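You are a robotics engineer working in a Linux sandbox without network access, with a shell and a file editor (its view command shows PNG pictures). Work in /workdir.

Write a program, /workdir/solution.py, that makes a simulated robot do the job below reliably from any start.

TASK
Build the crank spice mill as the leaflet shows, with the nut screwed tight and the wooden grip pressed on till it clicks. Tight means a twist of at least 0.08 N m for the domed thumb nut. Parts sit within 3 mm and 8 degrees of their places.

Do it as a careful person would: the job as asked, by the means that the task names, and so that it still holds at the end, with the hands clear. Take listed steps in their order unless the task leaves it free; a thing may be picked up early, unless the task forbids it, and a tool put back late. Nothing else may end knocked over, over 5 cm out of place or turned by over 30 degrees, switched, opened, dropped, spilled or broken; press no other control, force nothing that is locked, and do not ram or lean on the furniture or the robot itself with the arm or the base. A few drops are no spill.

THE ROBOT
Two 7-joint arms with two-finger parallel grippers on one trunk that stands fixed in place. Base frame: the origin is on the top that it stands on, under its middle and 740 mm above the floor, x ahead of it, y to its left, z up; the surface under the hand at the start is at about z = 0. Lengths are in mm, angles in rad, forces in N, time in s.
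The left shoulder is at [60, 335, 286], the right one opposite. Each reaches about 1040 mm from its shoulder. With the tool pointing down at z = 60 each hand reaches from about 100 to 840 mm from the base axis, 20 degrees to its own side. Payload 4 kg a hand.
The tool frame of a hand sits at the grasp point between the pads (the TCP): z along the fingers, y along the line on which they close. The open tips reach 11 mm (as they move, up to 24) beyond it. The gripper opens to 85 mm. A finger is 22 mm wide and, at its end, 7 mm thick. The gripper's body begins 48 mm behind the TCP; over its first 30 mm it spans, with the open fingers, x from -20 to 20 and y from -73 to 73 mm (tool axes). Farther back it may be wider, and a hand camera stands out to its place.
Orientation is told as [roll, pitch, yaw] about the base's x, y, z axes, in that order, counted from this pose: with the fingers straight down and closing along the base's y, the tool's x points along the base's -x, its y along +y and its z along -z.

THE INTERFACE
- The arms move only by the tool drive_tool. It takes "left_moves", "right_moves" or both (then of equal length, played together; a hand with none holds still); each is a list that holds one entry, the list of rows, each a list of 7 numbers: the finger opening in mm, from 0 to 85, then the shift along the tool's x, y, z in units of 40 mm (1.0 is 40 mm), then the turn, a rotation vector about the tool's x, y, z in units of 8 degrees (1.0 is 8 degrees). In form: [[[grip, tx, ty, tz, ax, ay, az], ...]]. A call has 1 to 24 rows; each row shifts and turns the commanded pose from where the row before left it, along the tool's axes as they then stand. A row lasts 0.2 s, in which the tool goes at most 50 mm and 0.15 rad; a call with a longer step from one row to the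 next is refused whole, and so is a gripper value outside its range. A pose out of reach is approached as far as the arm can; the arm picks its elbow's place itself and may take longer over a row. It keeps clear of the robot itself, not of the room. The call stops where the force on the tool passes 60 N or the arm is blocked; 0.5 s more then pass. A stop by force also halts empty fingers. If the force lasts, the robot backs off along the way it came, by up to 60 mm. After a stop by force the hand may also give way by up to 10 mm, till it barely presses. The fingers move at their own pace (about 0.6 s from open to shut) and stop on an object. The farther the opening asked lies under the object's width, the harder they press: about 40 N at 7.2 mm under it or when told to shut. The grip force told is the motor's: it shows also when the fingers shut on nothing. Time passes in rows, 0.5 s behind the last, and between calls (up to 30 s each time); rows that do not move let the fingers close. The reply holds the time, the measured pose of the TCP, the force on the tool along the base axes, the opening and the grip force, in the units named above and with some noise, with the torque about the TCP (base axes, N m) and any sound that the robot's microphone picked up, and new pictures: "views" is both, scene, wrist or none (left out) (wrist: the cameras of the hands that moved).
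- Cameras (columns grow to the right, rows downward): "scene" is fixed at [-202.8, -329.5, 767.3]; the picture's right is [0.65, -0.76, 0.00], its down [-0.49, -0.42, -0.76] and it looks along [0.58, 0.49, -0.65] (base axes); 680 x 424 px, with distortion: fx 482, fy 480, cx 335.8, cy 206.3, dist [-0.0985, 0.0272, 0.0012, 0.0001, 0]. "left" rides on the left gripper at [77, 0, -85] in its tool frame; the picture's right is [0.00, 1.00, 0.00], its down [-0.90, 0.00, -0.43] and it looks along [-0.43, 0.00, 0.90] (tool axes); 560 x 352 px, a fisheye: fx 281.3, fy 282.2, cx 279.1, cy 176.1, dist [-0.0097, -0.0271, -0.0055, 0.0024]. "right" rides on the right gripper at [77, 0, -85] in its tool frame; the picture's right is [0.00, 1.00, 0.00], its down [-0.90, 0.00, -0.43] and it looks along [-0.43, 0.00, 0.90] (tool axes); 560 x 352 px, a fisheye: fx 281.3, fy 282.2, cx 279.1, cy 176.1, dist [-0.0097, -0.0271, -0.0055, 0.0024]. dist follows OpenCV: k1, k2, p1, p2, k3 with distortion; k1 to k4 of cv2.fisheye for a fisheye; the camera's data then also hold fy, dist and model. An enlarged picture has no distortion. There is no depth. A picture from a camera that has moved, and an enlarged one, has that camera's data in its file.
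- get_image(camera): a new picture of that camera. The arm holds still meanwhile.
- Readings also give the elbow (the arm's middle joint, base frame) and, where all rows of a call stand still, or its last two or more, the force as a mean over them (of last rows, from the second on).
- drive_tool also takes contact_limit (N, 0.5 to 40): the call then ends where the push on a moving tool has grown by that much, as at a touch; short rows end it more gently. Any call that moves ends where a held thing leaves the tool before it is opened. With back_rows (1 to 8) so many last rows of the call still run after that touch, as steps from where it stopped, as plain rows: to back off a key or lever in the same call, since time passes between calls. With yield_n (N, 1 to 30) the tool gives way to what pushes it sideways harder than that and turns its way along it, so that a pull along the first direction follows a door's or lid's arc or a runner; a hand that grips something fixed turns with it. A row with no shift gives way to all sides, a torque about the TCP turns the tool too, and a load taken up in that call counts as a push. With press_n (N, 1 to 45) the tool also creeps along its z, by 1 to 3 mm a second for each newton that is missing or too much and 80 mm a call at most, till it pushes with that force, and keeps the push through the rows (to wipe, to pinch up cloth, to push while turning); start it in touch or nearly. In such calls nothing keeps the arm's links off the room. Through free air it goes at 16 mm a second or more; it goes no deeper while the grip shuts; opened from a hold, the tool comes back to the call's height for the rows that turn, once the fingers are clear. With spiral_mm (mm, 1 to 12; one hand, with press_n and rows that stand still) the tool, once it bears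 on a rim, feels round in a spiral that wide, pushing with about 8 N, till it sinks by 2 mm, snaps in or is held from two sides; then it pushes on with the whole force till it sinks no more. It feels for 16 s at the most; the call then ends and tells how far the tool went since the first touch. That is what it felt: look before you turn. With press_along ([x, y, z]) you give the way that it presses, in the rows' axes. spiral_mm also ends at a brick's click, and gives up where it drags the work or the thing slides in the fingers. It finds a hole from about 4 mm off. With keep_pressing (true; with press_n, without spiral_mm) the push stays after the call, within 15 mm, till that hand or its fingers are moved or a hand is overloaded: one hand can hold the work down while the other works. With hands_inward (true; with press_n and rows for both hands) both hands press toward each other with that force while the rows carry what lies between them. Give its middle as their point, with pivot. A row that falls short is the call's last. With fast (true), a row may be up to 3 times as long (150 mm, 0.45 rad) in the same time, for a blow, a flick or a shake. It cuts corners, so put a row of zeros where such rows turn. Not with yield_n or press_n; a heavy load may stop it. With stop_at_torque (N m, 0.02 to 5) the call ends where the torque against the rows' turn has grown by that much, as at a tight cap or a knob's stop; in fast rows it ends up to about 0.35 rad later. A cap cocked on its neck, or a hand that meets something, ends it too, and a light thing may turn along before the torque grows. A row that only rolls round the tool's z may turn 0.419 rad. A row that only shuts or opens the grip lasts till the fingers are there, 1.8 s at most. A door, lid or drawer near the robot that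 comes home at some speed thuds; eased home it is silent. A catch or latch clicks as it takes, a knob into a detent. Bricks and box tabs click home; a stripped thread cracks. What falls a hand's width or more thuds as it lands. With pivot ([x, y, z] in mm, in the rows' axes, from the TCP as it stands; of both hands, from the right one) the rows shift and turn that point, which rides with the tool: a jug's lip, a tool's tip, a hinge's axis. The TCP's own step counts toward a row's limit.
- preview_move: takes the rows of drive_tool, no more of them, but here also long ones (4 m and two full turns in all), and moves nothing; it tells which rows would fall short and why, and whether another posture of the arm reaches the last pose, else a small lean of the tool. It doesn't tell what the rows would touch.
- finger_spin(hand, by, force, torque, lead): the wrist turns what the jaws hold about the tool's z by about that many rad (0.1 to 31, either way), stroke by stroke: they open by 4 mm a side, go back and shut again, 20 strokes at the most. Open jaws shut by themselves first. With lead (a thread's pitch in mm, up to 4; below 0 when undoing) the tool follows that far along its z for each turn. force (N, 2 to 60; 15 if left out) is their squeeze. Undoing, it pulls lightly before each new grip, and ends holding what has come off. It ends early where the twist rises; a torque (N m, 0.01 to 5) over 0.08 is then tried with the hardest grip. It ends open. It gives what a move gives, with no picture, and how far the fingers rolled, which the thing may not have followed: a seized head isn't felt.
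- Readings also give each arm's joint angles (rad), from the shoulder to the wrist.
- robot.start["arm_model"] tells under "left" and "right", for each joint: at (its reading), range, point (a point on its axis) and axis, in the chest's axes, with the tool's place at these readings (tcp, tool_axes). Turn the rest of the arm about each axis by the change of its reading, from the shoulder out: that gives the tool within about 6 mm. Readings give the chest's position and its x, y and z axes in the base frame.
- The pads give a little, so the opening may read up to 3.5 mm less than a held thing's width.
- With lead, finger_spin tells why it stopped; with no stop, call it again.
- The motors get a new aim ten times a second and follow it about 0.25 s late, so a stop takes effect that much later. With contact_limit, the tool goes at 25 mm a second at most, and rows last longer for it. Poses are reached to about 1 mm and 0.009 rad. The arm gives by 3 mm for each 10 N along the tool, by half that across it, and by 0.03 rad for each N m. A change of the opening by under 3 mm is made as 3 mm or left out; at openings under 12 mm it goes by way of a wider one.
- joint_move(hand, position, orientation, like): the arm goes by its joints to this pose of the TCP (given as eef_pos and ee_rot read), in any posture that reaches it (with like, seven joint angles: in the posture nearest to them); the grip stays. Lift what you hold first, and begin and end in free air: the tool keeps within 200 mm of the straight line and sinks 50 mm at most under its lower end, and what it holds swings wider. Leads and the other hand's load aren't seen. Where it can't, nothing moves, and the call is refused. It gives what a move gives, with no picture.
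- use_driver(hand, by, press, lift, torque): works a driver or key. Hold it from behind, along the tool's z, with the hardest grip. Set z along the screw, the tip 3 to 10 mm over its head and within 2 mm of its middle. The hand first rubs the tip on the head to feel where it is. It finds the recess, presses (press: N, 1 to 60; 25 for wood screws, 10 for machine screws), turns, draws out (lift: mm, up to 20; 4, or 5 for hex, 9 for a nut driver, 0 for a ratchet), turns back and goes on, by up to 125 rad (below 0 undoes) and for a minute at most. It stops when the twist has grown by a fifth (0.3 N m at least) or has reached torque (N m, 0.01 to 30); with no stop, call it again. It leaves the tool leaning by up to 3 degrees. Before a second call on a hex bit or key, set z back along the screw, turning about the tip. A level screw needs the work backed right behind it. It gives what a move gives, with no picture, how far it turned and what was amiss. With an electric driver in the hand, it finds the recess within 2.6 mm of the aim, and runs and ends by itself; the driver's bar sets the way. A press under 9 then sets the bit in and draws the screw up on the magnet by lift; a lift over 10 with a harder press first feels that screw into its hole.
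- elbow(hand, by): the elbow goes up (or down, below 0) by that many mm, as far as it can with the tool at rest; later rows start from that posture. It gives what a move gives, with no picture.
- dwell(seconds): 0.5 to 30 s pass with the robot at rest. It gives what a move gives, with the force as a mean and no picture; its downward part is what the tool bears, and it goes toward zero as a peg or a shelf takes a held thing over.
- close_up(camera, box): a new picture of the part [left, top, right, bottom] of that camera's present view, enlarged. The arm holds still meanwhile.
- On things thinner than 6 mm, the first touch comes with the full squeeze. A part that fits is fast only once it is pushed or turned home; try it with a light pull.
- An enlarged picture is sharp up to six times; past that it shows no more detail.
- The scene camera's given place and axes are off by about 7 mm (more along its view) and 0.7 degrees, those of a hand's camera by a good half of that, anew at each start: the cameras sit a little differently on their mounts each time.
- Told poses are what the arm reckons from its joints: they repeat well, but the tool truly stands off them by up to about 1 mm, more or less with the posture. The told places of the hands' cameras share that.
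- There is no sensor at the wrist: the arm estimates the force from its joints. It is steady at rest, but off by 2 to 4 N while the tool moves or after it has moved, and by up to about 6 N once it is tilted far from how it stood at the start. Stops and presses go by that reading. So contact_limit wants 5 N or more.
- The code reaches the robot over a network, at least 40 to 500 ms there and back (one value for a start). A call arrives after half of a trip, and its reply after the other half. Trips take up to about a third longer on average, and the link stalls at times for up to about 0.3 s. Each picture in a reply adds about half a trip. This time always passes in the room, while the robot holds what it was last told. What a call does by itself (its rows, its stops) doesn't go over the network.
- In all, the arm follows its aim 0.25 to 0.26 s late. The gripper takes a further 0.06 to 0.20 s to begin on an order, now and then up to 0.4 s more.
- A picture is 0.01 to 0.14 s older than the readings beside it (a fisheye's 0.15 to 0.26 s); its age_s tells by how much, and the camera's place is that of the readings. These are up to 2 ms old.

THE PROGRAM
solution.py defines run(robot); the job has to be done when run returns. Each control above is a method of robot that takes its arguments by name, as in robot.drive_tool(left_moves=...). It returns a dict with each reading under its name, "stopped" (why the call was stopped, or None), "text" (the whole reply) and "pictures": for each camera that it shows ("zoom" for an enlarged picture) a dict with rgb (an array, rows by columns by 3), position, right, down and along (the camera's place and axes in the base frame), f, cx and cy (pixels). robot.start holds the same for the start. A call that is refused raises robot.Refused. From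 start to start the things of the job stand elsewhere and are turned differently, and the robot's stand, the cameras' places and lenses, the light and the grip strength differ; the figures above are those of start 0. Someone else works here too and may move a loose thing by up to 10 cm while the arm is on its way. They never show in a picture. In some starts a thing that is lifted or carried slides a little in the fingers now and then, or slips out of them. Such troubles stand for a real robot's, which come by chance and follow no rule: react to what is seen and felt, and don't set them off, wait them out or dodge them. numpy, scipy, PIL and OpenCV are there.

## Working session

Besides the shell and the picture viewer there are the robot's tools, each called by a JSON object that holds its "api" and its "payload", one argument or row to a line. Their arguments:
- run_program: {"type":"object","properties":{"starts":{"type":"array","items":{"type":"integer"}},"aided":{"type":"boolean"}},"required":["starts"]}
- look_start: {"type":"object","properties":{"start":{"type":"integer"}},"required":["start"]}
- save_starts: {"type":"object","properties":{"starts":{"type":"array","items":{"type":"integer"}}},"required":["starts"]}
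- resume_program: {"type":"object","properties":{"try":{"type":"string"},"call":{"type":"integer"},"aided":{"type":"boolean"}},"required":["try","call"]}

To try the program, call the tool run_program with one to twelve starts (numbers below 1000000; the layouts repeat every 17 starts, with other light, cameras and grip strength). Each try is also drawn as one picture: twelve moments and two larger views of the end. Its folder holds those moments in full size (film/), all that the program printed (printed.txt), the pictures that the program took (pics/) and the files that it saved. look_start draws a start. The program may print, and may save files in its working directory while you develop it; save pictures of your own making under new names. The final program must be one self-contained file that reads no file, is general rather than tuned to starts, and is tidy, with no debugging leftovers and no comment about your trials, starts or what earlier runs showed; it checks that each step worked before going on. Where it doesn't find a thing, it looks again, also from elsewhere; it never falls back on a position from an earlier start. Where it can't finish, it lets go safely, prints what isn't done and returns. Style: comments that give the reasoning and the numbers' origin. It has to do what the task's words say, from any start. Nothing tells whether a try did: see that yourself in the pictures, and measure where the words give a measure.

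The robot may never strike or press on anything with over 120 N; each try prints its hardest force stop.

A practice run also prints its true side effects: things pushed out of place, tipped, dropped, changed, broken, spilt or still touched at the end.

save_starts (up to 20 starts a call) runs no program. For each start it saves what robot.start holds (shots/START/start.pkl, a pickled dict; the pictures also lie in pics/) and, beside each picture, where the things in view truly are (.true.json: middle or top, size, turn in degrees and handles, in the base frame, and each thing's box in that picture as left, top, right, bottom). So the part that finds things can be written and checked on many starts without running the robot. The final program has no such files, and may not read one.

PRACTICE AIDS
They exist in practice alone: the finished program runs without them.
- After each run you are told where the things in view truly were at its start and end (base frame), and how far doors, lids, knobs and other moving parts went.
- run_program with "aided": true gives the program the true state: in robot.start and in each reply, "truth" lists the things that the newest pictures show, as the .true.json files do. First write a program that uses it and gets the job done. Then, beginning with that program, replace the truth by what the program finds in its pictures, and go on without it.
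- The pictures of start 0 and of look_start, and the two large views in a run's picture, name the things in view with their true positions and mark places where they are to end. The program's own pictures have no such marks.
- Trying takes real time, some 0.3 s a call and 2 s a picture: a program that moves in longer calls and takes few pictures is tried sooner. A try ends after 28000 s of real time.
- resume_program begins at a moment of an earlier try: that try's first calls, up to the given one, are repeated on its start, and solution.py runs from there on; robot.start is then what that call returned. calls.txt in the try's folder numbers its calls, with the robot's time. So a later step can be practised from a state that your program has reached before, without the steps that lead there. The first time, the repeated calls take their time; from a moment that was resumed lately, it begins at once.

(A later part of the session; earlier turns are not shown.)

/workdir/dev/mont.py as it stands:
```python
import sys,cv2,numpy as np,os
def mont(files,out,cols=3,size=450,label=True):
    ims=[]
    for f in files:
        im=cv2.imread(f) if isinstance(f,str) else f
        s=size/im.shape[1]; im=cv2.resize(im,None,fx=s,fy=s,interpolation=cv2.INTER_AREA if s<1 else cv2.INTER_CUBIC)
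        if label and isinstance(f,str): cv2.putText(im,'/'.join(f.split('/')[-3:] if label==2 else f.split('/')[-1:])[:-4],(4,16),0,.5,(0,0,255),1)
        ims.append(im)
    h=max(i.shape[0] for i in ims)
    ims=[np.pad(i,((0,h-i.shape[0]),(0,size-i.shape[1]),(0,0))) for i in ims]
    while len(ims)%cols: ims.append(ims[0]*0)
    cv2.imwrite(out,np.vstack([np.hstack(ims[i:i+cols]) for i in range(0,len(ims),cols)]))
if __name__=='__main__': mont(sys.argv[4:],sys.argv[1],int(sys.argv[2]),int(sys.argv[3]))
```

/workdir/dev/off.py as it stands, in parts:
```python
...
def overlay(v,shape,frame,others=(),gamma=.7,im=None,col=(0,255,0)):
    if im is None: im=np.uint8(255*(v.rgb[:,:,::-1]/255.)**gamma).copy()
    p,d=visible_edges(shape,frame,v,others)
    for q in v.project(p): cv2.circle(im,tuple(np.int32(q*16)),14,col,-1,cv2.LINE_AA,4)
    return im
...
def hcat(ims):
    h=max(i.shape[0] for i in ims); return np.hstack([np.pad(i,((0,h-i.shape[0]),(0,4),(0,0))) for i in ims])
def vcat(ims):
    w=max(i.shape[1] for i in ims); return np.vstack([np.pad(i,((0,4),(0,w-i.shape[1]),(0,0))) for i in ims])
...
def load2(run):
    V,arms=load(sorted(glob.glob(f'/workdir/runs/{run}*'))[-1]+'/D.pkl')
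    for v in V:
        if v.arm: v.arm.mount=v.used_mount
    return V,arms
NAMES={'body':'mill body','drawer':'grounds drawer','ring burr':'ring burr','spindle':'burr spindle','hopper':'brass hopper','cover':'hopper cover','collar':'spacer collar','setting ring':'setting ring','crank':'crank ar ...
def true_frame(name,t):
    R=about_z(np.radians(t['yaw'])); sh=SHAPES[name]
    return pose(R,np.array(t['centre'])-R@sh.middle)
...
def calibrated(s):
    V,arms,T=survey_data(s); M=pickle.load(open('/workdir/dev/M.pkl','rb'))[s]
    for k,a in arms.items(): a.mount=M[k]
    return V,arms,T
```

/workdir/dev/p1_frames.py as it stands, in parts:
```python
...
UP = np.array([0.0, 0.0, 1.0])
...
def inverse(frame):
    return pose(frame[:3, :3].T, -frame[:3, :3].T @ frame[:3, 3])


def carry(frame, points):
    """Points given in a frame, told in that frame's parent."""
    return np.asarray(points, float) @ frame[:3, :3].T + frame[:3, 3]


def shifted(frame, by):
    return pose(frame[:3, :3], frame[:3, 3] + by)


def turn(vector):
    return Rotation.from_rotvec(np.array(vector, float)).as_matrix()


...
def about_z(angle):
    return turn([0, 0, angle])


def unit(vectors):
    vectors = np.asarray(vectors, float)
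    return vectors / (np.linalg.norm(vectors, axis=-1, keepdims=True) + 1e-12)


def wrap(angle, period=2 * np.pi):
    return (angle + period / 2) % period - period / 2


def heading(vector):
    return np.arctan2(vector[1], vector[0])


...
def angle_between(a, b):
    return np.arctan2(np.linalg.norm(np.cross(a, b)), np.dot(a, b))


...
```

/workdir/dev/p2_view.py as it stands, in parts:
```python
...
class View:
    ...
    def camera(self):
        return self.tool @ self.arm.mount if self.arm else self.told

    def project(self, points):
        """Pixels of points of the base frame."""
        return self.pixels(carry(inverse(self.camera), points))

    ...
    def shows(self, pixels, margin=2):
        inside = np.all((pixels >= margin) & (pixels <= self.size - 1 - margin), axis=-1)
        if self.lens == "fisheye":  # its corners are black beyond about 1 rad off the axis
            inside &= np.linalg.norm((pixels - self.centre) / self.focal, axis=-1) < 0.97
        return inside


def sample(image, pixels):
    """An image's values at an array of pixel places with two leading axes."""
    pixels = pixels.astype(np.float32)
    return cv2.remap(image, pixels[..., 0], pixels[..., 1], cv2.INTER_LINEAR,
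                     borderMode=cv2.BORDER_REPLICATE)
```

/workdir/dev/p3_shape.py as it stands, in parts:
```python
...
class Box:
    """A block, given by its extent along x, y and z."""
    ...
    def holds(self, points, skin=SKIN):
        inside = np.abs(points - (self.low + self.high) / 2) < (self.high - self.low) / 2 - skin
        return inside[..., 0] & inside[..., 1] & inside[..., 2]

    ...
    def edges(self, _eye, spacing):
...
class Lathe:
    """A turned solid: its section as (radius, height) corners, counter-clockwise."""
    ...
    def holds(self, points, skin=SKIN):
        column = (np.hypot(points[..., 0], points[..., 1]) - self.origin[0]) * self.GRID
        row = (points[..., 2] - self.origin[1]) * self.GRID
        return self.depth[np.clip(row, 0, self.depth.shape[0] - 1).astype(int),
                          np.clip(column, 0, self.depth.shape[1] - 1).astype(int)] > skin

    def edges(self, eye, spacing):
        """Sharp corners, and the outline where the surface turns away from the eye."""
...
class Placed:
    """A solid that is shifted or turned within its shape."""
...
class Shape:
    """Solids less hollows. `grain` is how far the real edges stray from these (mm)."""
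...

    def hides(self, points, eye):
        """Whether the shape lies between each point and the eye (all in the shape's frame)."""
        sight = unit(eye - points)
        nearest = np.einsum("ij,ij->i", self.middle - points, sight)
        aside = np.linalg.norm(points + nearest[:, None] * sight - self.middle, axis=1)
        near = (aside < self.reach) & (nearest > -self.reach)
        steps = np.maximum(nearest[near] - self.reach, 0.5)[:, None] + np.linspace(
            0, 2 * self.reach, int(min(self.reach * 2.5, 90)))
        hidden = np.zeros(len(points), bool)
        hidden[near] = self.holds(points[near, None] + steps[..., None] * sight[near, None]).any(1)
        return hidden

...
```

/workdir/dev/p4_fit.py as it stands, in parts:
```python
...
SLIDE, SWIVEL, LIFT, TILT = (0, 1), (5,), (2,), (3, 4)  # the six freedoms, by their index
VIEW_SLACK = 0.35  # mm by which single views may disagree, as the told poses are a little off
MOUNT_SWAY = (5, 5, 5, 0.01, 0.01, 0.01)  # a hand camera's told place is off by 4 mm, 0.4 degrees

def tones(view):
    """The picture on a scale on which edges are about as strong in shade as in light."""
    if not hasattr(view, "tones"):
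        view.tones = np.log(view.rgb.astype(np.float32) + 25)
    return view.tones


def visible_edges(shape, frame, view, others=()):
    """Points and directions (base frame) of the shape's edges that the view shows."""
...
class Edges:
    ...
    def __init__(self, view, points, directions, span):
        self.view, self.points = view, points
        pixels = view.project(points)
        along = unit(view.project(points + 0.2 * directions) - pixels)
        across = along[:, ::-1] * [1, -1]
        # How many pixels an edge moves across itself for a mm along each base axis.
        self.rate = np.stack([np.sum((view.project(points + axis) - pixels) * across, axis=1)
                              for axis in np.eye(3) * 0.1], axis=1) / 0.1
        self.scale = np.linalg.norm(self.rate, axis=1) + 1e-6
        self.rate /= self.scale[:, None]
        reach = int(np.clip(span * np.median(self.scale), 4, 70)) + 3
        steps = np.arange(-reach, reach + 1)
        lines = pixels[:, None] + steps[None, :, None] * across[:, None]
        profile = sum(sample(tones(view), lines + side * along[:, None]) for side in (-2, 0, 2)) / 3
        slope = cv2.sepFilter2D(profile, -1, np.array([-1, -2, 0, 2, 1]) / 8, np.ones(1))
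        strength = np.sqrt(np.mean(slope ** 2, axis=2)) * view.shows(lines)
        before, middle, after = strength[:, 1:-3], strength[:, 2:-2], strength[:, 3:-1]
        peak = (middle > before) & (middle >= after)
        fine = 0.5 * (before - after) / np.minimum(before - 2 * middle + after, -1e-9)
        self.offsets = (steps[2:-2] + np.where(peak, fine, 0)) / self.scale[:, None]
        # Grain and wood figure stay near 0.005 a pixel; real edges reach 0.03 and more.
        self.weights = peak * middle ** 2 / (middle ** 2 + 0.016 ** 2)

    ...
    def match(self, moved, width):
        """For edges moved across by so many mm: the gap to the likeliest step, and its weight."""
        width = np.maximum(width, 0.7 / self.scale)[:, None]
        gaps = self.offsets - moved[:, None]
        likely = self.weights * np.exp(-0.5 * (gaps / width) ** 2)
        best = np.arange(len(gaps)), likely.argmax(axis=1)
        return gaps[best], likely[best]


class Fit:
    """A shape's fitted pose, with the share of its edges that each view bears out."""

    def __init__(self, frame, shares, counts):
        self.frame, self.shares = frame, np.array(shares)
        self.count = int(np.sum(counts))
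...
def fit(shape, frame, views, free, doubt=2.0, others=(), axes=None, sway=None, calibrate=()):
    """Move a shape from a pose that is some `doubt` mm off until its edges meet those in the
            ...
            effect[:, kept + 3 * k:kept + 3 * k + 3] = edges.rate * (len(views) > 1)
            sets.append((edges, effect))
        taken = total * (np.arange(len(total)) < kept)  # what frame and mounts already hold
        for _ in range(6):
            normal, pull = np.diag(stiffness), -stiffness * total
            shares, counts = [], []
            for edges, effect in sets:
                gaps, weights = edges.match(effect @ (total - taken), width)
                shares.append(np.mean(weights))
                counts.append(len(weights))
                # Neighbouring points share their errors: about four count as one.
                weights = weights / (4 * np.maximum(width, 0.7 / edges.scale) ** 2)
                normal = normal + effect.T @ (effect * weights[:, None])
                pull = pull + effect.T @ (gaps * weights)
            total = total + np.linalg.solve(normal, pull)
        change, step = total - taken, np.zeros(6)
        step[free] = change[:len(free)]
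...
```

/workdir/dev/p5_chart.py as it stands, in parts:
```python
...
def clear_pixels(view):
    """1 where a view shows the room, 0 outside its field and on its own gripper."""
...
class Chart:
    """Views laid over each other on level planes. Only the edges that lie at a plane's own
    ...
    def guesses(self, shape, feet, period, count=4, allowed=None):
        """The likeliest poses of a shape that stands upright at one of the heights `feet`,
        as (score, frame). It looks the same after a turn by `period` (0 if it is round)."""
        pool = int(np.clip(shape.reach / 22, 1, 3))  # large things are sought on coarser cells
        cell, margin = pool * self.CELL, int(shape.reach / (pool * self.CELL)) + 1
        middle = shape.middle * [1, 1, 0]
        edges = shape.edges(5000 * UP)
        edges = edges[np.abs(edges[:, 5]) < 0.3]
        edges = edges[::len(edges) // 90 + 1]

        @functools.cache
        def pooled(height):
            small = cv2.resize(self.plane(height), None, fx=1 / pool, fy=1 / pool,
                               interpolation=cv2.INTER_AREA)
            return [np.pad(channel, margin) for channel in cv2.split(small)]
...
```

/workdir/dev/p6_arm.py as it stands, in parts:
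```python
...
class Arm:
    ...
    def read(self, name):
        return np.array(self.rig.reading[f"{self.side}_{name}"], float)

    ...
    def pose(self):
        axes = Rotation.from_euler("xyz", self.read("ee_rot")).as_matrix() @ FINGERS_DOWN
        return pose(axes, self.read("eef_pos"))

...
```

View /tmp/a.png

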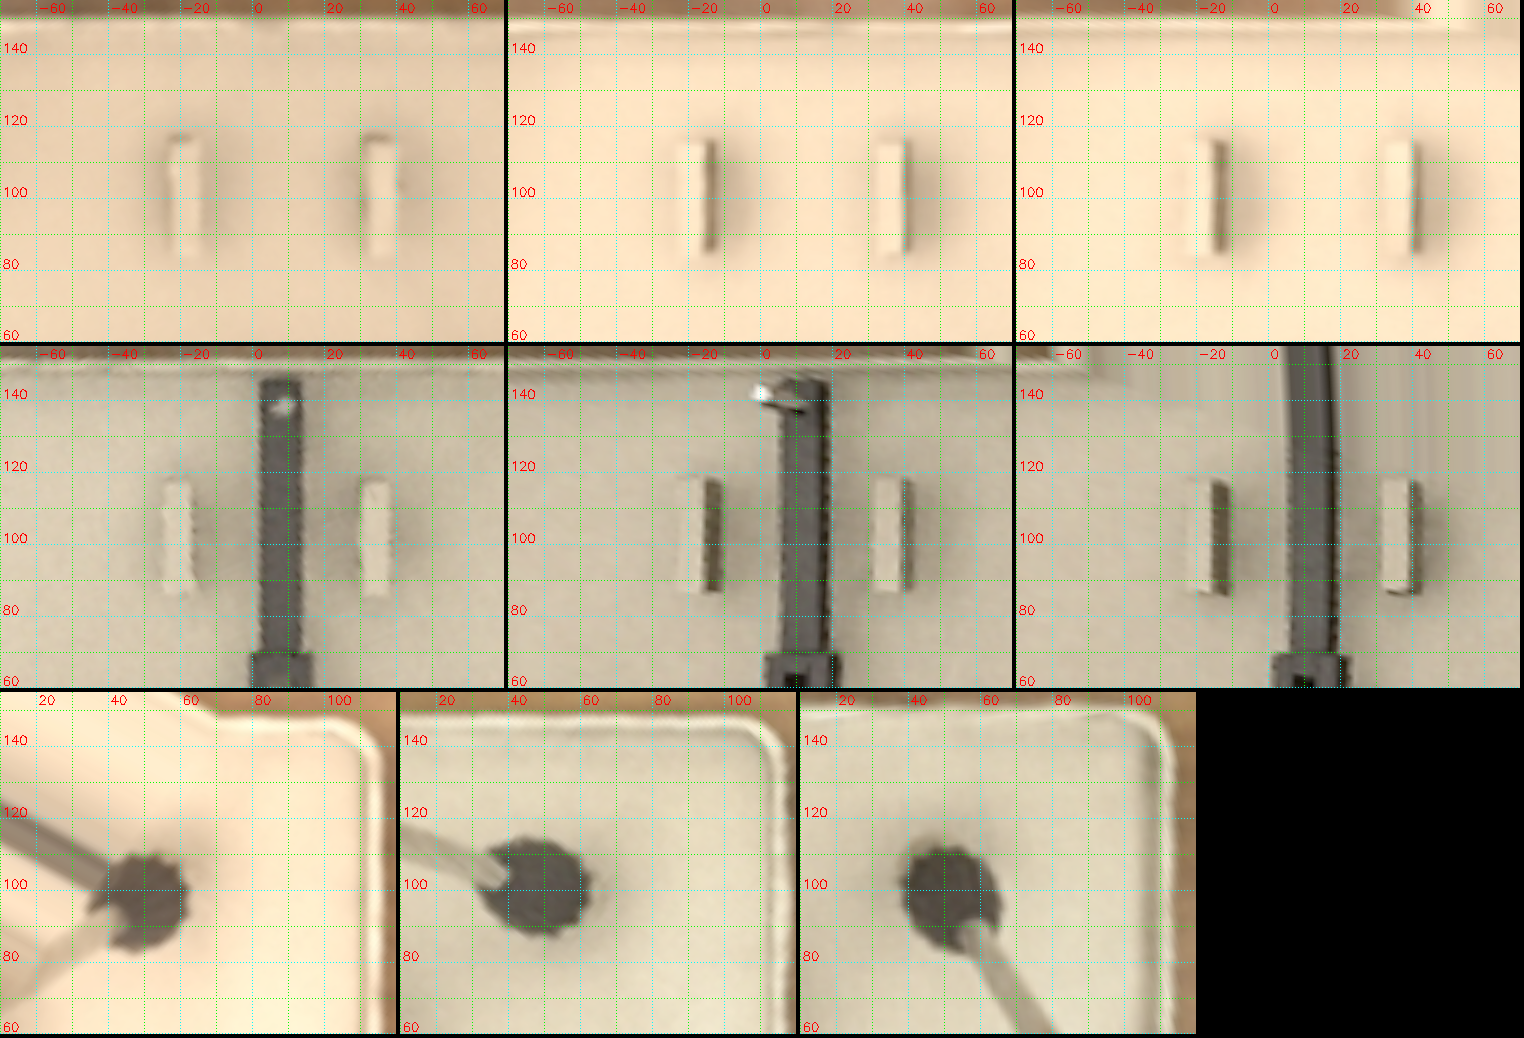

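```bash
cd /workdir; cat > dev/p7_parts.py <<'E'
# ======================================================================================
# The things on the bench. All sizes were measured in enlarged pictures. A thing's frame
# stands in the middle of its foot, with z up.
# ======================================================================================

def square(half, low, high):
    return Box((-half, half), (-half, half), (low, high))


def rod(radius, low, high, chamfer=0.0):
    top = [(radius, high - chamfer), (radius - chamfer, high)] if chamfer else [(radius, high)]
    return Lathe([(0, low), (radius, low), *top, (0, high)])


def washer(radius, height):
    """A part that slides on the 8 mm shaft: a 9 mm hole and chamfers of 1 mm."""
    return Lathe([(4.5, 1), (5.5, 0), (radius - 1, 0), (radius, 1), (radius, height - 1),
                  (radius - 1, height), (5.5, height), (4.5, height - 1)])


def tray(width, rim, rests=()):
    floor = Box((-width / 2, width / 2), (-150, 150), (0, TRAY_FLOOR))
    walls = [Box((side * width / 2, side * (width / 2 - 5)), (-150, 150), (0, rim))
             for side in (-1, 1)]
    ends = [Box((-width / 2, width / 2), (side * 150, side * 145), (0, rim)) for side in (-1, 1)]
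    blocks = [Box((x - 3.5, x + 3.5), (85, 116), (0, 12.5)) for x in rests]
    return Shape([floor, *walls, *ends, *blocks], spacing=8.0, grain=1.0)


TRAY_FLOOR = 4.0
TRAYS = ("burr tray", "crank tray")
SPINDLE_TOP = 146.6
PIN = np.array([78.0, 0.0, 24.0])  # the tip of the crank's pin
CRANK_PIN = Placed(Lathe([(0, 5.7), (3, 5.7), (3, 22), (1.9, 24), (0, 24)]), [PIN[0], 0, 0])
SPINDLE_END = [square(2.95, 125.5, 135.8), rod(2.5, 135.8, SPINDLE_TOP, 1)]
KNOB = Lathe([(0, 7.6), (3.7, 7.6), (3.7, 16), (6, 16), (7.8, 18), (7.8, 24), (6, 26), (0, 26)])
SHAPES = {
    # The drawer's mouth is on the body's -y side.
    "body": Shape([square(62, 0, 12), square(50, 12, 76), square(54, 76, 86)],
                  [rod(20.4, 76, 86), Box((-40, 40), (-50, 40), (12, 47.4)), square(40, 47.4, 76)],
                  spacing=3.0),
    # The drawer's frame stands at the back face of its front plate; it slides in along y.
    "drawer": Shape([Box((-39, 39), (0, 86), (0, 31.4)), Box((-43.8, 43.8), (-7.6, 0), (0, 38.8)),
                     Placed(KNOB, [0, 0, 20], turn([np.pi / 2, 0, 0]))],
                    [Box((-35.2, 35.2), (0, 82), (4, 31.4))], spacing=3.0, grain=0.3),
    "ring burr": Shape([Lathe([(15, 0), (19.8, 0), (19.8, 18), (26, 18), (26, 29.2), (25.2, 30),
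                               (15.8, 30), (15, 29.2)])]),
    "spindle": Shape([rod(3, 0, 10), Lathe([(0, 10), (13.3, 10), (13.3, 18), (5.5, 39), (0, 39)]),
                      rod(4, 39, 125.5, 1), *SPINDLE_END]),
    "hopper": Shape([Lathe([(27, 0), (29.8, 0), (29.8, 11.5), (46, 39.5), (46, 49.2), (45.2, 50),
                            (43.7, 50), (43.7, 40), (27, 12)])], spacing=3.0),
    "cover": Shape([Lathe([(4.5, 0), (42, 0), (42, 6), (46, 6), (46, 8), (12, 14.2), (12, 25.2),
                           (11.2, 26), (5.3, 26), (4.5, 25.2)])], spacing=3.0),
    "collar": Shape([washer(9, 12)], spacing=1.0),
    "setting ring": Shape([washer(17.6, 10)], spacing=1.5, grain=0.25),
    # The crank's frame stands under its eye, with x toward the pin.
    "crank": Shape([square(8.9, 0, 8), Box((8.9, 85.8), (-5.8, 5.8), (0.3, 5.7)), CRANK_PIN],
                   [square(3.4, 0, 8)], spacing=1.5, grain=0.2),
    "nut": Shape([Lathe([(0, 0), (11.6, 0), (11.6, 11.5), (11.1, 12.5), (9, 17.3), (5, 20), (0, 20)])],
                 spacing=1.0, grain=0.25),
    "grip": Shape([Lathe([(0, 0), (8.8, 0), (13, 8.4), (14, 19.4), (13.1, 26.4), (8, 32), (0, 33)])],
                  spacing=1.5, grain=0.25),
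    "burr tray": tray(230, 16),
    "crank tray": tray(200, 13, rests=(-19.5, 34.5)),
    # The leaflet's frame stands under the middle of its lower edge; it leans back along y.
    "leaflet": Shape([Placed(Box((-210, 210), (0, 3), (0, 297)), [0, 0, 0], turn([-0.47, 0, 0]))],
                     spacing=10.0, grain=1.5),
}

# After what turn about its z a thing looks the same again. Those left out are round.
PERIODS = {"body": np.pi / 2, "drawer": 2 * np.pi, "crank": 2 * np.pi, "burr tray": np.pi,
           "crank tray": 2 * np.pi, "leaflet": 2 * np.pi}

# Green less blue, in tones, as the least and the most. Steel measures 0.03 to 0.26, pale
# wood 0.29 to 0.45 and brass 0.40 to 0.83; the rest is room for the light's colour.
STEEL, WOOD, BRASS = (-0.15, 0.29), (0.22, 0.56), (0.33, 1.2)
HUES = {"drawer": WOOD, "grip": WOOD, "hopper": BRASS, "setting ring": BRASS, "nut": BRASS,
        "ring burr": STEEL, "cover": STEEL, "collar": STEEL, "crank": STEEL}

E
cat > dev/p8_bench.py <<'E'
# ======================================================================================
# What is known of the bench
# ======================================================================================

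def best_views(views, point, count=4):
    """The views that look down on a point most steeply."""
    def merit(view):
        pixel = view.project(point)
        clear = sample(clear_pixels(view), pixel[None, None])[0, 0] * view.shows(pixel)
        return clear * unit(view.camera[:3, 3] - point)[2]
    return [view for view in sorted(views, key=merit, reverse=True)[:count] if merit(view) > 0.3]


def colour(shape, frame, views):
    """The middling tone (red, green, blue) of the faces that a shape turns upward."""
    points = carry(frame, shape.edges(5000 * UP)[:, :3])
    points = (points + points[np.argsort(np.linalg.norm(points - points[:, None], axis=2))[:, :9]].mean(1)) / 2
    return np.median(np.vstack([sample(tones(view), view.project(points)[None])[0]
                                for view in views]), axis=0)


def readings(name, frame):
    """The poses that a rough sighting of a thing could also stand for."""
    def about(point, *turns):
        return [frame @ pose(rotation, point) @ pose(None, np.negative(point)) for rotation in turns]

    if name == "crank":  # it may lie on a rim, on a rest or on another part
        return about([38, 0, 3], *(about_z(end) @ turn([0, pitch, 0]) @ turn([roll, 0, 0])
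                                   for end in (0, np.pi) for roll, pitch in
                                   ((0, 0), (0, 0.3), (0, -0.3), (0.7, 0), (-0.7, 0))))
    if name == "drawer":
        return about([0, 39, 0], about_z(0), about_z(np.pi))
    if name == "crank tray":
        return about([0, 0, 0], about_z(0), about_z(np.pi))
    return [frame]


class Bench:
    """Where the things stand, as last seen."""

    def __init__(self):
        self.places = {}

    def floor(self, point):
        """The height of what a thing would stand on there."""
        for name in self.places.keys() & TRAYS:
            if np.all(np.abs(carry(inverse(self.places[name]), point)[:2]) < SHAPES[name].high[:2]):
                return TRAY_FLOOR
        return 0.0

    def neighbours(self, name, frame):
        """The things that may hide some of this one, as (shape, frame)."""
        middle = carry(frame, SHAPES[name].middle)
        return [(SHAPES[other], place) for other, place in self.places.items()
                if other not in (name, "leaflet", *TRAYS) and SHAPES[name].reach + SHAPES[other].reach
                > np.linalg.norm(carry(place, SHAPES[other].middle) - middle)]

    def taken(self, name, frame):
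        """Whether the middle of a thing with this pose would lie within another."""
        middle = carry(frame, SHAPES[name].middle)
        for other, place in self.places.items():
            local, shape = carry(inverse(place), middle), SHAPES[other]
            reach = np.abs(local - shape.middle)[:2] / (shape.high - shape.middle)[:2]
            inside = (reach.max() if other in PERIODS else np.hypot(*reach)) < 1
            if inside and other not in (name, *TRAYS) and (name != "crank" or shape.high[2] > 25):
                return True
        return False

    def measure(self, name, frames, views, doubt):
        """The best fit of a thing that stands on the bench, from any of these poses."""
        others = self.neighbours(name, frames[0])
        free = SLIDE + SWIVEL * (name in PERIODS)
        if name == "crank":
            free += LIFT + TILT
        elif name not in TRAYS:
            height = self.floor(carry(frames[0], SHAPES[name].middle)) + (name == "spindle")
            frames = [shifted(frame, (height - frame[2, 3]) * UP) for frame in frames]
        return max((fit(SHAPES[name], frame, views, free, doubt, others) for frame in frames),
                   key=lambda found: found.share)

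    def sightings(self, name, chart):
        """Fits of a thing to the likeliest places on a chart, the best first."""
        shape = SHAPES[name]

        def plausible(frame):
            views = best_views(chart.views, carry(frame, shape.middle), 3)
            if not views or self.taken(name, frame):
                return False
            _, green, blue = colour(shape, frame, views)
            least, most = HUES.get(name, (-1, 2))
            return least < green - blue < most and (name != "crank" or green < 4.95)

        feet = (2, 10, 18) if name == "crank" else (0,) if name in (*TRAYS, "body") else (3,)
        return sorted((self.measure(name, readings(name, frame),
                                    best_views(chart.views, carry(frame, shape.middle)), 3.0)
                       for _, frame in chart.guesses(shape, feet, PERIODS.get(name, 0), 4, plausible)),
                      key=lambda found: -found.share)

E
cat > /tmp/t6.py <<'E'
exec(open('/workdir/dev/off.py').read())
for s in map(int,sys.argv[1:]):
    V,arms,T=calibrated(s); t0=time.time(); by=T['body']['centre'][1]
    ch=Chart([v for v in V if v.tag=='survey' or v.tag=='start' and v.arm],(-50,by-440),(590,by+480))
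    out=[]; B=Bench(); B.places['body']=true_frame('body',T['body'])
    for n in ['burr tray','crank tray','drawer','hopper','cover','spindle','ring burr','setting ring','nut','grip','collar','crank']:
        sh=SHAPES[n]; t1=time.time()
        G=B.sightings(n,ch)
        d=[np.linalg.norm((carry(g.frame,sh.middle)-T[n]['centre'])[:2]) for g in G]
        if not G: out.append(n+' NONE'); continue
        dy=np.degrees(wrap(heading(G[0].frame[:3,0])-np.radians(T[n]['yaw']),PERIODS[n])) if n in PERIODS else 0
        bad=[G[k].share for k in range(len(G)) if d[k]>sh.reach*.5+5]
        out.append(f"{n[:7]} {G[0].share:.2f}/{max(bad+[0]):.2f}"+(f" OFF {d[0]:.0f} {dy:.0f}" if d[0]>3 or abs(dy)>4 else '')+(f" tilt {np.degrees(angle_between(G[0].frame[:3,2],UP)):.0f}/{T[n]['tilt']} {time.time()-t1:.0f}s" if n=='crank' else ''))
        B.places[n]=G[0].frame
    print(s,f'{time.time()-t0:.0f}s',' | '.join(out),flush=True)
E
OMP_NUM_THREADS=1 python3 /tmp/t6.py 17 18 19 20 21 22 23 24 25 > /tmp/o1 2>&1 & OMP_NUM_THREADS=1 python3 /tmp/t6.py 26 27 28 29 30 31 32 33 > /tmp/o2 2>&1; wait; cat /tmp/o1 /tmp/o2
```

```text
17 25s burr tr 0.55/0.40 | crank t 0.60/0.49 | drawer 0.69/0.21 | hopper 0.47/0.20 | cover 0.72/0.19 | spindle 0.58/0.24 | ring bu 0.68/0.30 | setting 0.68/0.23 | nut 0.52/0.32 | grip 0.62/0.37 | collar 0.56/0.37 | crank 0.58/0.58 tilt 24/23 13s
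18 28s burr tr 0.59/0.35 | crank t 0.47/0.47 OFF 522 169 | drawer 0.58/0.24 | hopper 0.40/0.18 | cover 0.63/0.27 | spindle 0.55/0.23 | ring bu 0.54/0.28 | setting 0.61/0.22 | nut 0.47/0.30 | grip 0.54/0.28 | collar 0.45/0.33 | crank 0.64/0.45 tilt 2/6 14s
19 27s burr tr 0.58/0.43 OFF 3 -0 | crank t 0.59/0.50 OFF 1 -180 | drawer 0.68/0.29 | hopper 0.45/0.22 | cover 0.75/0.24 | spindle 0.62/0.28 | ring bu 0.71/0.28 | setting 0.71/0.27 | nut 0.59/0.30 | grip 0.55/0.31 | collar 0.52/0.45 | crank 0.60/0.54 tilt 2/0 13s
20 28s burr tr 0.58/0.43 | crank t 0.62/0.52 | drawer 0.62/0.24 | hopper 0.50/0.00 | cover 0.75/0.31 | spindle 0.60/0.35 | ring bu 0.65/0.30 | setting 0.67/0.27 | nut 0.57/0.33 | grip 0.45/0.32 | collar 0.60/0.43 | crank 0.72/0.49 tilt 11/0 13s
21 24s burr tr 0.59/0.44 | crank t 0.57/0.51 | drawer 0.55/0.33 OFF 21 179 | hopper 0.48/0.27 | cover 0.75/0.27 | spindle 0.65/0.23 | ring bu 0.66/0.31 | setting 0.63/0.32 | nut 0.57/0.35 | grip 0.52/0.38 | collar 0.61/0.45 | crank 0.75/0.48 tilt 3/0 11s
22 23s burr tr 0.57/0.44 OFF 4 -0 | crank t 0.55/0.46 | drawer 0.60/0.24 | hopper 0.46/0.25 | cover 0.75/0.22 | spindle 0.61/0.19 | ring bu 0.48/0.32 | setting 0.67/0.28 | nut 0.47/0.36 | grip 0.55/0.35 | collar 0.57/0.41 | crank 0.69/0.69 OFF 426 92 tilt 49/46 11s
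23 24s burr tr 0.58/0.43 OFF 3 -0 | crank t 0.66/0.47 | drawer 0.45/0.30 OFF 22 180 | hopper 0.45/0.20 | cover 0.71/0.24 | spindle 0.61/0.25 | ring bu 0.64/0.31 | setting 0.65/0.31 | nut 0.57/0.27 | grip 0.57/0.33 | collar 0.48/0.40 | crank 0.76/0.46 tilt 2/0 11s
24 27s burr tr 0.54/0.38 | crank t 0.56/0.47 | drawer 0.66/0.29 | hopper 0.44/0.23 | cover 0.67/0.39 | spindle 0.60/0.23 | ring bu 0.69/0.30 | setting 0.65/0.32 | nut 0.52/0.33 | grip 0.55/0.30 | collar 0.59/0.41 | crank 0.64/0.43 OFF 3 -1 tilt 1/20 15s
25 24s burr tr 0.59/0.38 OFF 4 0 | crank t 0.54/0.46 | drawer 0.41/0.26 OFF 22 -180 | hopper 0.36/0.21 OFF 3 0 | cover 0.61/0.25 | spindle 0.47/0.21 | ring bu 0.51/0.30 | setting 0.63/0.28 | nut 0.44/0.30 | grip 0.54/0.32 | collar 0.54/0.41 | crank 0.63/0.42 tilt 7/0 12s
26 26s burr tr 0.60/0.45 | crank t 0.56/0.45 OFF 6 0 | drawer 0.61/0.30 | hopper 0.47/0.19 | cover 0.70/0.22 | spindle 0.60/0.24 | ring bu 0.64/0.34 | setting 0.65/0.30 | nut 0.50/0.37 | grip 0.57/0.32 | collar 0.52/0.39 | crank 0.57/0.57 OFF 337 79 tilt 54/12 14s
27 26s burr tr 0.53/0.41 OFF 5 0 | crank t 0.61/0.40 | drawer 0.69/0.21 | hopper 0.48/0.23 | cover 0.71/0.29 | spindle 0.63/0.26 | ring bu 0.64/0.30 | setting 0.64/0.24 | nut 0.55/0.25 | grip 0.57/0.30 | collar 0.54/0.39 | crank 0.62/0.55 tilt 12/2 13s
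28 25s burr tr 0.58/0.46 OFF 4 0 | crank t 0.63/0.50 | drawer 0.58/0.18 | hopper 0.42/0.19 | cover 0.70/0.27 | spindle 0.60/0.17 | ring bu 0.63/0.29 | setting 0.66/0.31 | nut 0.49/0.29 | grip 0.51/0.31 | collar 0.47/0.39 | crank 0.67/0.67 OFF 523 87 tilt 52/0 12s
29 26s burr tr 0.47/0.36 | crank t 0.55/0.47 | drawer 0.65/0.23 | hopper 0.48/0.24 | cover 0.66/0.32 | spindle 0.60/0.26 | ring bu 0.65/0.30 | setting 0.62/0.25 | nut 0.52/0.32 | grip 0.59/0.34 | collar 0.60/0.38 | crank 0.65/0.43 tilt 11/0 13s
30 25s burr tr 0.59/0.46 | crank t 0.46/0.46 OFF 496 174 | drawer 0.70/0.24 | hopper 0.48/0.19 | cover 0.77/0.24 | spindle 0.60/0.21 | ring bu 0.68/0.28 | setting 0.66/0.26 | nut 0.54/0.36 | grip 0.55/0.33 | collar 0.51/0.39 | crank 0.64/0.49 tilt 3/0 12s
31 24s burr tr 0.56/0.45 | crank t 0.51/0.51 OFF 447 -5 | drawer 0.62/0.23 | hopper 0.46/0.23 | cover 0.72/0.35 | spindle 0.59/0.30 | ring bu 0.63/0.29 | setting 0.67/0.24 | nut 0.51/0.30 | grip 0.46/0.33 | collar 0.49/0.38 | crank 0.67/0.46 tilt 4/0 12s
32 27s burr tr 0.56/0.43 | crank t 0.56/0.52 | drawer 0.63/0.23 | hopper 0.44/0.24 | cover 0.73/0.30 | spindle 0.58/0.24 | ring bu 0.61/0.27 | setting 0.33/0.33 OFF 228 0 | nut 0.52/0.34 | grip 0.32/0.32 OFF 499 0 | collar 0.59/0.46 | crank 0.71/0.40 tilt 1/0 14s
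33 25s burr tr 0.55/0.48 | crank t 0.66/0.51 | drawer 0.66/0.27 | hopper 0.43/0.19 | cover 0.72/0.31 | spindle 0.63/0.25 | ring bu 0.60/0.29 | setting 0.72/0.28 | nut 0.51/0.31 | grip 0.57/0.29 | collar 0.48/0.42 | crank 0.66/0.55 tilt 13/0 14s
```

```bash
cd /workdir; cat > /tmp/t7.py <<'E'
exec(open('/workdir/dev/off.py').read())
V,arms=load2('010'); ims=[]
for v in V:
    if v.tag=='drawer' and len(ims)<2:
        F=fit(SHAPES['drawer'],pose(about_z(np.radians(-94)),[266,397,4])@pose(None,[0,-30,0]),[v],SLIDE+SWIVEL,2); print(F.share)
        ims.append(overlay(v,SHAPES['drawer'],F.frame))
V,arms,T=calibrated(23); F=true_frame('drawer',T['drawer']); r=[]
for v in best_views([v for v in V if v.tag=='survey'],F[:3,3],4):
    c=np.int32(v.project(carry(F,SHAPES['drawer'].middle))); 
    big=cv2.resize(np.uint8(255*(v.rgb[:,:,::-1]/255.)**.7),None,fx=3,fy=3,interpolation=cv2.INTER_CUBIC)
    for q in v.project(visible_edges(SHAPES['drawer'],F,v)[0]): cv2.circle(big,tuple(np.int32(q*3+1)),1,(0,255,0),-1)
    r.append(np.pad(big,((200,200),(200,200),(0,0)))[c[1]*3+20:c[1]*3+380,c[0]*3+20:c[0]*3+380])
cv2.imwrite('/tmp/a.png',vcat([hcat(ims),hcat(r)]))
E
OMP_NUM_THREADS=1 python3 /tmp/t7.py
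```

```text
0.5899034459805601
0.6797660200475113
```

View /tmp/a.png

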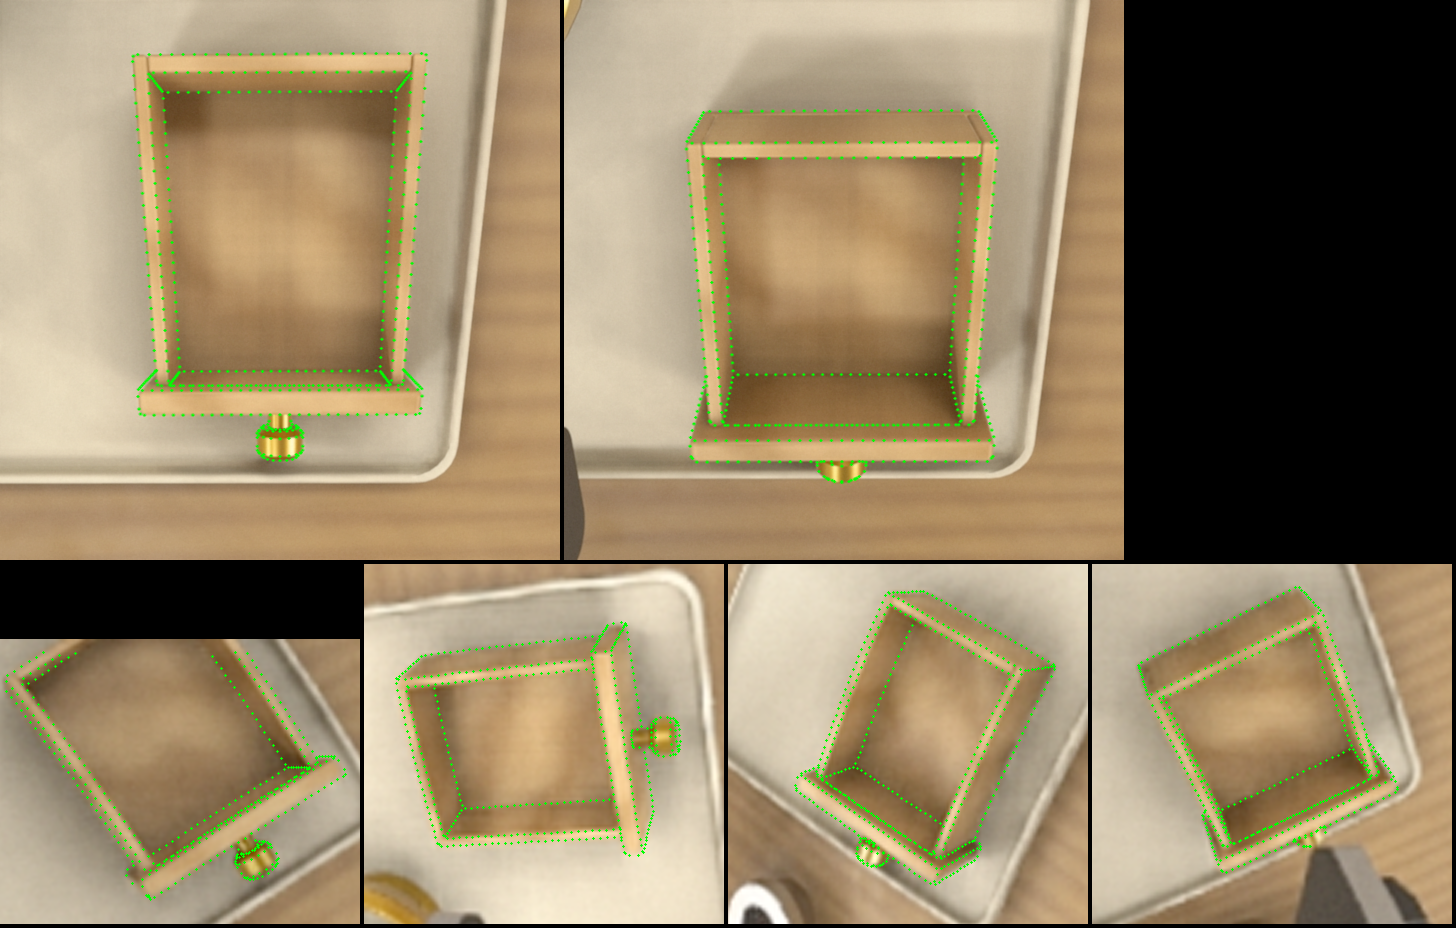

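```bash
cd /workdir; python3 - <<'E'
import re
def sub(f,a,b):
    s=open(f).read(); assert a in s,(f,a); open(f,'w').write(s.replace(a,b))
sub('dev/p7_parts.py',open('dev/p7_parts.py').read().split('def tray')[1].split('TRAY_FLOOR = ')[0],'''(width, rim, rests=()):
    """Of a tray only the rim and the rests show edges; its walls slope into its floor."""
    bars = [Box((-width / 2, width / 2), (side * 150, side * 147), (rim - 1.5, rim)) for side in (-1, 1)]
    bars += [Box((side * width / 2, side * (width / 2 - 3)), (-150, 150), (rim - 1.5, rim))
             for side in (-1, 1)]
    blocks = [Box((x - 3.5, x + 3.5), (85, 116), (TRAY_FLOOR, 12.5)) for x in rests]
    return Shape(bars + blocks, spacing=8.0, grain=0.8)


''')
sub('dev/p5_chart.py','edges = shape.edges(5000 * UP)','edges = shape.edges(middle + 600 * UP)')
sub('dev/p4_fit.py','''        self.rate /= self.scale[:, None]
''','''        self.rate /= self.scale[:, None]
        self.across = across
''')
sub('dev/p4_fit.py','''        return gaps[best], likely[best]
''','''        return gaps[best], likely[best]

    def share(self, weights):
        """The share of the edges that is borne out, in the direction where that is least:
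        the long lines of a rim or of the wood's figure don't pass for a whole thing."""
        facing = (self.across @ [np.cos(COMPASS), np.sin(COMPASS)]) ** 2 + 0.02
        return np.min(weights @ facing / facing.sum(axis=0))
''')
sub('dev/p4_fit.py','shares.append(np.mean(weights))','shares.append(edges.share(weights))')
sub('dev/p4_fit.py','MOUNT_SWAY =','COMPASS = np.arange(12) * np.pi / 12\nMOUNT_SWAY =')
sub('dev/p3_shape.py','''    def hides(self, points, eye):''','''    @functools.cached_property
    def top(self):
        """Points on the faces that show from above, a little in from their edges."""
        ticks = [np.arange(a, b, step) for a, b, step in zip(self.low, self.high, (2, 2, 0.5))]
        grid = np.stack(np.meshgrid(*ticks), axis=-1)[:, :, ::-1]
        inside = self.holds(grid, 0.6)
        return grid[(*np.indices(inside.shape[:2]), inside.argmax(axis=2))][inside.any(axis=2)]

    def hides(self, points, eye):''')
s=open('dev/p8_bench.py').read()
a=s.index('def colour'); b=s.index('def readings')
s=s[:a]+'''def colours_fit(name, frame, views):
    """Whether most of what the views show at that place has the thing's colour."""
    if name not in HUES:
        return True
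    points = carry(frame, SHAPES[name].top)
    _, green, blue = np.vstack([sample(tones(view), view.project(points)[None])[0]
                                for view in views]).T
    least, most = HUES[name]
    right = (least < green - blue) & (green - blue < most)
    # The crank's tone is 4.2 to 4.8; a tray is as grey, but at 4.9 to 5.6.
    return np.mean(right & (green < 5.0) if name == "crank" else right) > 0.55


'''+s[b:]
a=s.index('        def plausible'); b=s.index('        feet = ')
s=s[:a]+'''        def plausible(frame):
            views = best_views(chart.views, carry(frame, shape.middle), 3)
            return views and not self.taken(name, frame) and colours_fit(name, frame, views)

'''+s[b:]
s=s.replace('''            if inside and other not in (name, *TRAYS) and (name != "crank" or shape.high[2] > 25):
                return True''','''            stacked = (other in TRAYS) != (name in TRAYS) or (
                "crank" in (name, other) and max(shape.high[2], SHAPES[name].high[2]) < 25)
            if inside and other != name and not stacked:
                return True''').replace("middle)), 3.0)","middle)), 4.0)")
open('dev/p8_bench.py','w').write(s)
sub('/tmp/t6.py',"'setting ring','nut','grip','collar','crank']","'crank','setting ring','nut','grip','collar']")
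E
OMP_NUM_THREADS=1 python3 /tmp/t6.py 17 18 19 20 21 22 23 24 25 > /tmp/o1 2>&1 & OMP_NUM_THREADS=1 python3 /tmp/t6.py 26 27 28 29 30 31 32 33 > /tmp/o2 2>&1; wait; cat /tmp/o1 /tmp/o2
```

```text
17 28s burr tr 0.46/0.35 | crank t 0.53/0.25 | drawer 0.64/0.25 | hopper 0.44/0.16 | cover 0.66/0.20 | spindle 0.53/0.20 | ring bu 0.65/0.27 | crank 0.31/0.31 OFF 660 155 tilt 21/23 15s | setting 0.65/0.22 | nut 0.48/0.27 | grip 0.58/0.20 | collar 0.53/0.33
18 27s burr tr 0.45/0.28 | crank t 0.50/0.00 | drawer 0.55/0.19 | hopper 0.34/0.15 | cover 0.55/0.23 | spindle 0.44/0.23 | ring bu 0.49/0.22 | crank 0.53/0.22 tilt 2/6 14s | setting 0.54/0.28 | nut 0.42/0.27 | grip 0.45/0.24 | collar 0.38/0.29
19 27s burr tr 0.51/0.40 | crank t 0.49/0.28 OFF 2 180 | drawer 0.64/0.25 | hopper 0.39/0.18 | cover 0.71/0.21 | spindle 0.52/0.24 | ring bu 0.67/0.26 | crank 0.54/0.25 tilt 2/0 15s | setting 0.67/0.24 | nut 0.56/0.23 | grip 0.52/0.26 | collar 0.49/0.42
20 26s burr tr 0.52/0.38 | crank t 0.54/0.35 | drawer 0.57/0.16 | hopper 0.46/0.00 | cover 0.70/0.24 | spindle 0.51/0.27 | ring bu 0.61/0.26 | crank 0.64/0.26 tilt 2/0 14s | setting 0.62/0.25 | nut 0.54/0.29 | grip 0.41/0.28 | collar 0.59/0.59 OFF 84 0
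21 27s burr tr 0.54/0.37 | crank t 0.54/0.28 | drawer 0.62/0.28 | hopper 0.46/0.17 | cover 0.72/0.22 | spindle 0.55/0.21 | ring bu 0.62/0.27 | crank 0.57/0.33 tilt 3/0 14s | setting 0.58/0.29 | nut 0.55/0.32 | grip 0.48/0.29 | collar 0.57/0.39
22 27s burr tr 0.45/0.31 | crank t 0.50/0.27 | drawer 0.55/0.23 | hopper 0.42/0.22 | cover 0.72/0.29 | spindle 0.54/0.22 | ring bu 0.42/0.29 | crank 0.60/0.35 tilt 45/46 14s | setting 0.62/0.29 | nut 0.42/0.23 | grip 0.45/0.31 | collar 0.54/0.38
23 27s burr tr 0.50/0.33 | crank t 0.48/0.00 | drawer 0.59/0.22 | hopper 0.41/0.16 | cover 0.68/0.23 | spindle 0.49/0.29 | ring bu 0.61/0.28 | crank 0.67/0.27 tilt 2/0 13s | setting 0.62/0.25 | nut 0.54/0.17 | grip 0.48/0.30 | collar 0.51/0.51 OFF 162 0
24 30s burr tr 0.51/0.30 | crank t 0.49/0.00 | drawer 0.60/0.22 | hopper 0.39/0.19 | cover 0.65/0.27 | spindle 0.53/0.17 | ring bu 0.67/0.21 | crank 0.49/0.16 tilt 16/20 16s | setting 0.62/0.27 | nut 0.47/0.27 | grip 0.51/0.25 | collar 0.55/0.53
25 24s burr tr 0.46/0.32 | crank t 0.50/0.29 | drawer 0.52/0.20 | hopper 0.31/0.18 OFF 3 0 | cover 0.57/0.20 | spindle 0.46/0.29 | ring bu 0.47/0.26 | crank 0.57/0.34 tilt 2/0 13s | setting 0.58/0.22 | nut 0.42/0.23 | grip 0.48/0.22 | collar 0.51/0.38
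26 29s burr tr 0.48/0.36 | crank t 0.53/0.26 | drawer 0.57/0.21 | hopper 0.42/0.18 | cover 0.67/0.20 | spindle 0.50/0.22 | ring bu 0.62/0.29 | crank 0.31/0.31 OFF 440 79 tilt 46/12 16s | setting 0.62/0.23 | nut 0.45/0.30 | grip 0.47/0.28 | collar 0.49/0.35
27 27s burr tr 0.48/0.32 | crank t 0.45/0.27 OFF 0 180 | drawer 0.61/0.15 | hopper 0.43/0.18 | cover 0.68/0.27 | spindle 0.52/0.27 | ring bu 0.60/0.26 | crank 0.56/0.31 tilt 12/2 14s | setting 0.59/0.31 | nut 0.52/0.33 | grip 0.52/0.26 | collar 0.50/0.41
28 26s burr tr 0.43/0.28 | crank t 0.49/0.26 | drawer 0.54/0.26 | hopper 0.37/0.17 | cover 0.69/0.19 | spindle 0.52/0.17 | ring bu 0.59/0.25 | crank 0.55/0.39 tilt 2/0 13s | setting 0.62/0.23 | nut 0.45/0.25 | grip 0.46/0.26 | collar 0.45/0.32
29 25s burr tr 0.52/0.29 | crank t 0.48/0.28 | drawer 0.62/0.23 | hopper 0.43/0.21 | cover 0.61/0.27 | spindle 0.49/0.21 | ring bu 0.62/0.25 | crank 0.59/0.20 tilt 7/0 13s | setting 0.58/0.27 | nut 0.48/0.28 | grip 0.54/0.29 | collar 0.56/0.33
30 28s burr tr 0.51/0.41 OFF 3 -0 | crank t 0.53/0.24 | drawer 0.66/0.21 | hopper 0.44/0.00 | cover 0.68/0.19 | spindle 0.51/0.23 | ring bu 0.64/0.22 | crank 0.60/0.22 tilt 3/0 15s | setting 0.61/0.25 | nut 0.48/0.27 | grip 0.44/0.17 | collar 0.46/0.36
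31 25s burr tr 0.45/0.35 OFF 4 -0 | crank t 0.48/0.28 OFF 3 -0 | drawer 0.56/0.17 | hopper 0.42/0.18 | cover 0.69/0.22 | spindle 0.44/0.20 | ring bu 0.59/0.26 | crank 0.62/0.36 tilt 4/0 13s | setting 0.63/0.21 | nut 0.47/0.27 | grip 0.38/0.26 | collar 0.46/0.46
32 27s burr tr 0.48/0.34 | crank t 0.56/0.27 | drawer 0.58/0.19 | hopper 0.38/0.19 | cover 0.71/0.22 | spindle 0.44/0.22 | ring bu 0.58/0.28 | crank 0.62/0.34 tilt 1/0 14s | setting 0.67/0.27 | nut 0.49/0.22 | grip 0.38/0.25 | collar 0.54/0.52
33 26s burr tr 0.46/0.29 | crank t 0.53/0.28 | drawer 0.40/0.22 OFF 22 180 | hopper 0.41/0.17 | cover 0.69/0.27 | spindle 0.55/0.24 | ring bu 0.56/0.25 | crank 0.62/0.29 tilt 13/0 13s | setting 0.69/0.33 | nut 0.47/0.26 | grip 0.51/0.27 | collar 0.45/0.42
```

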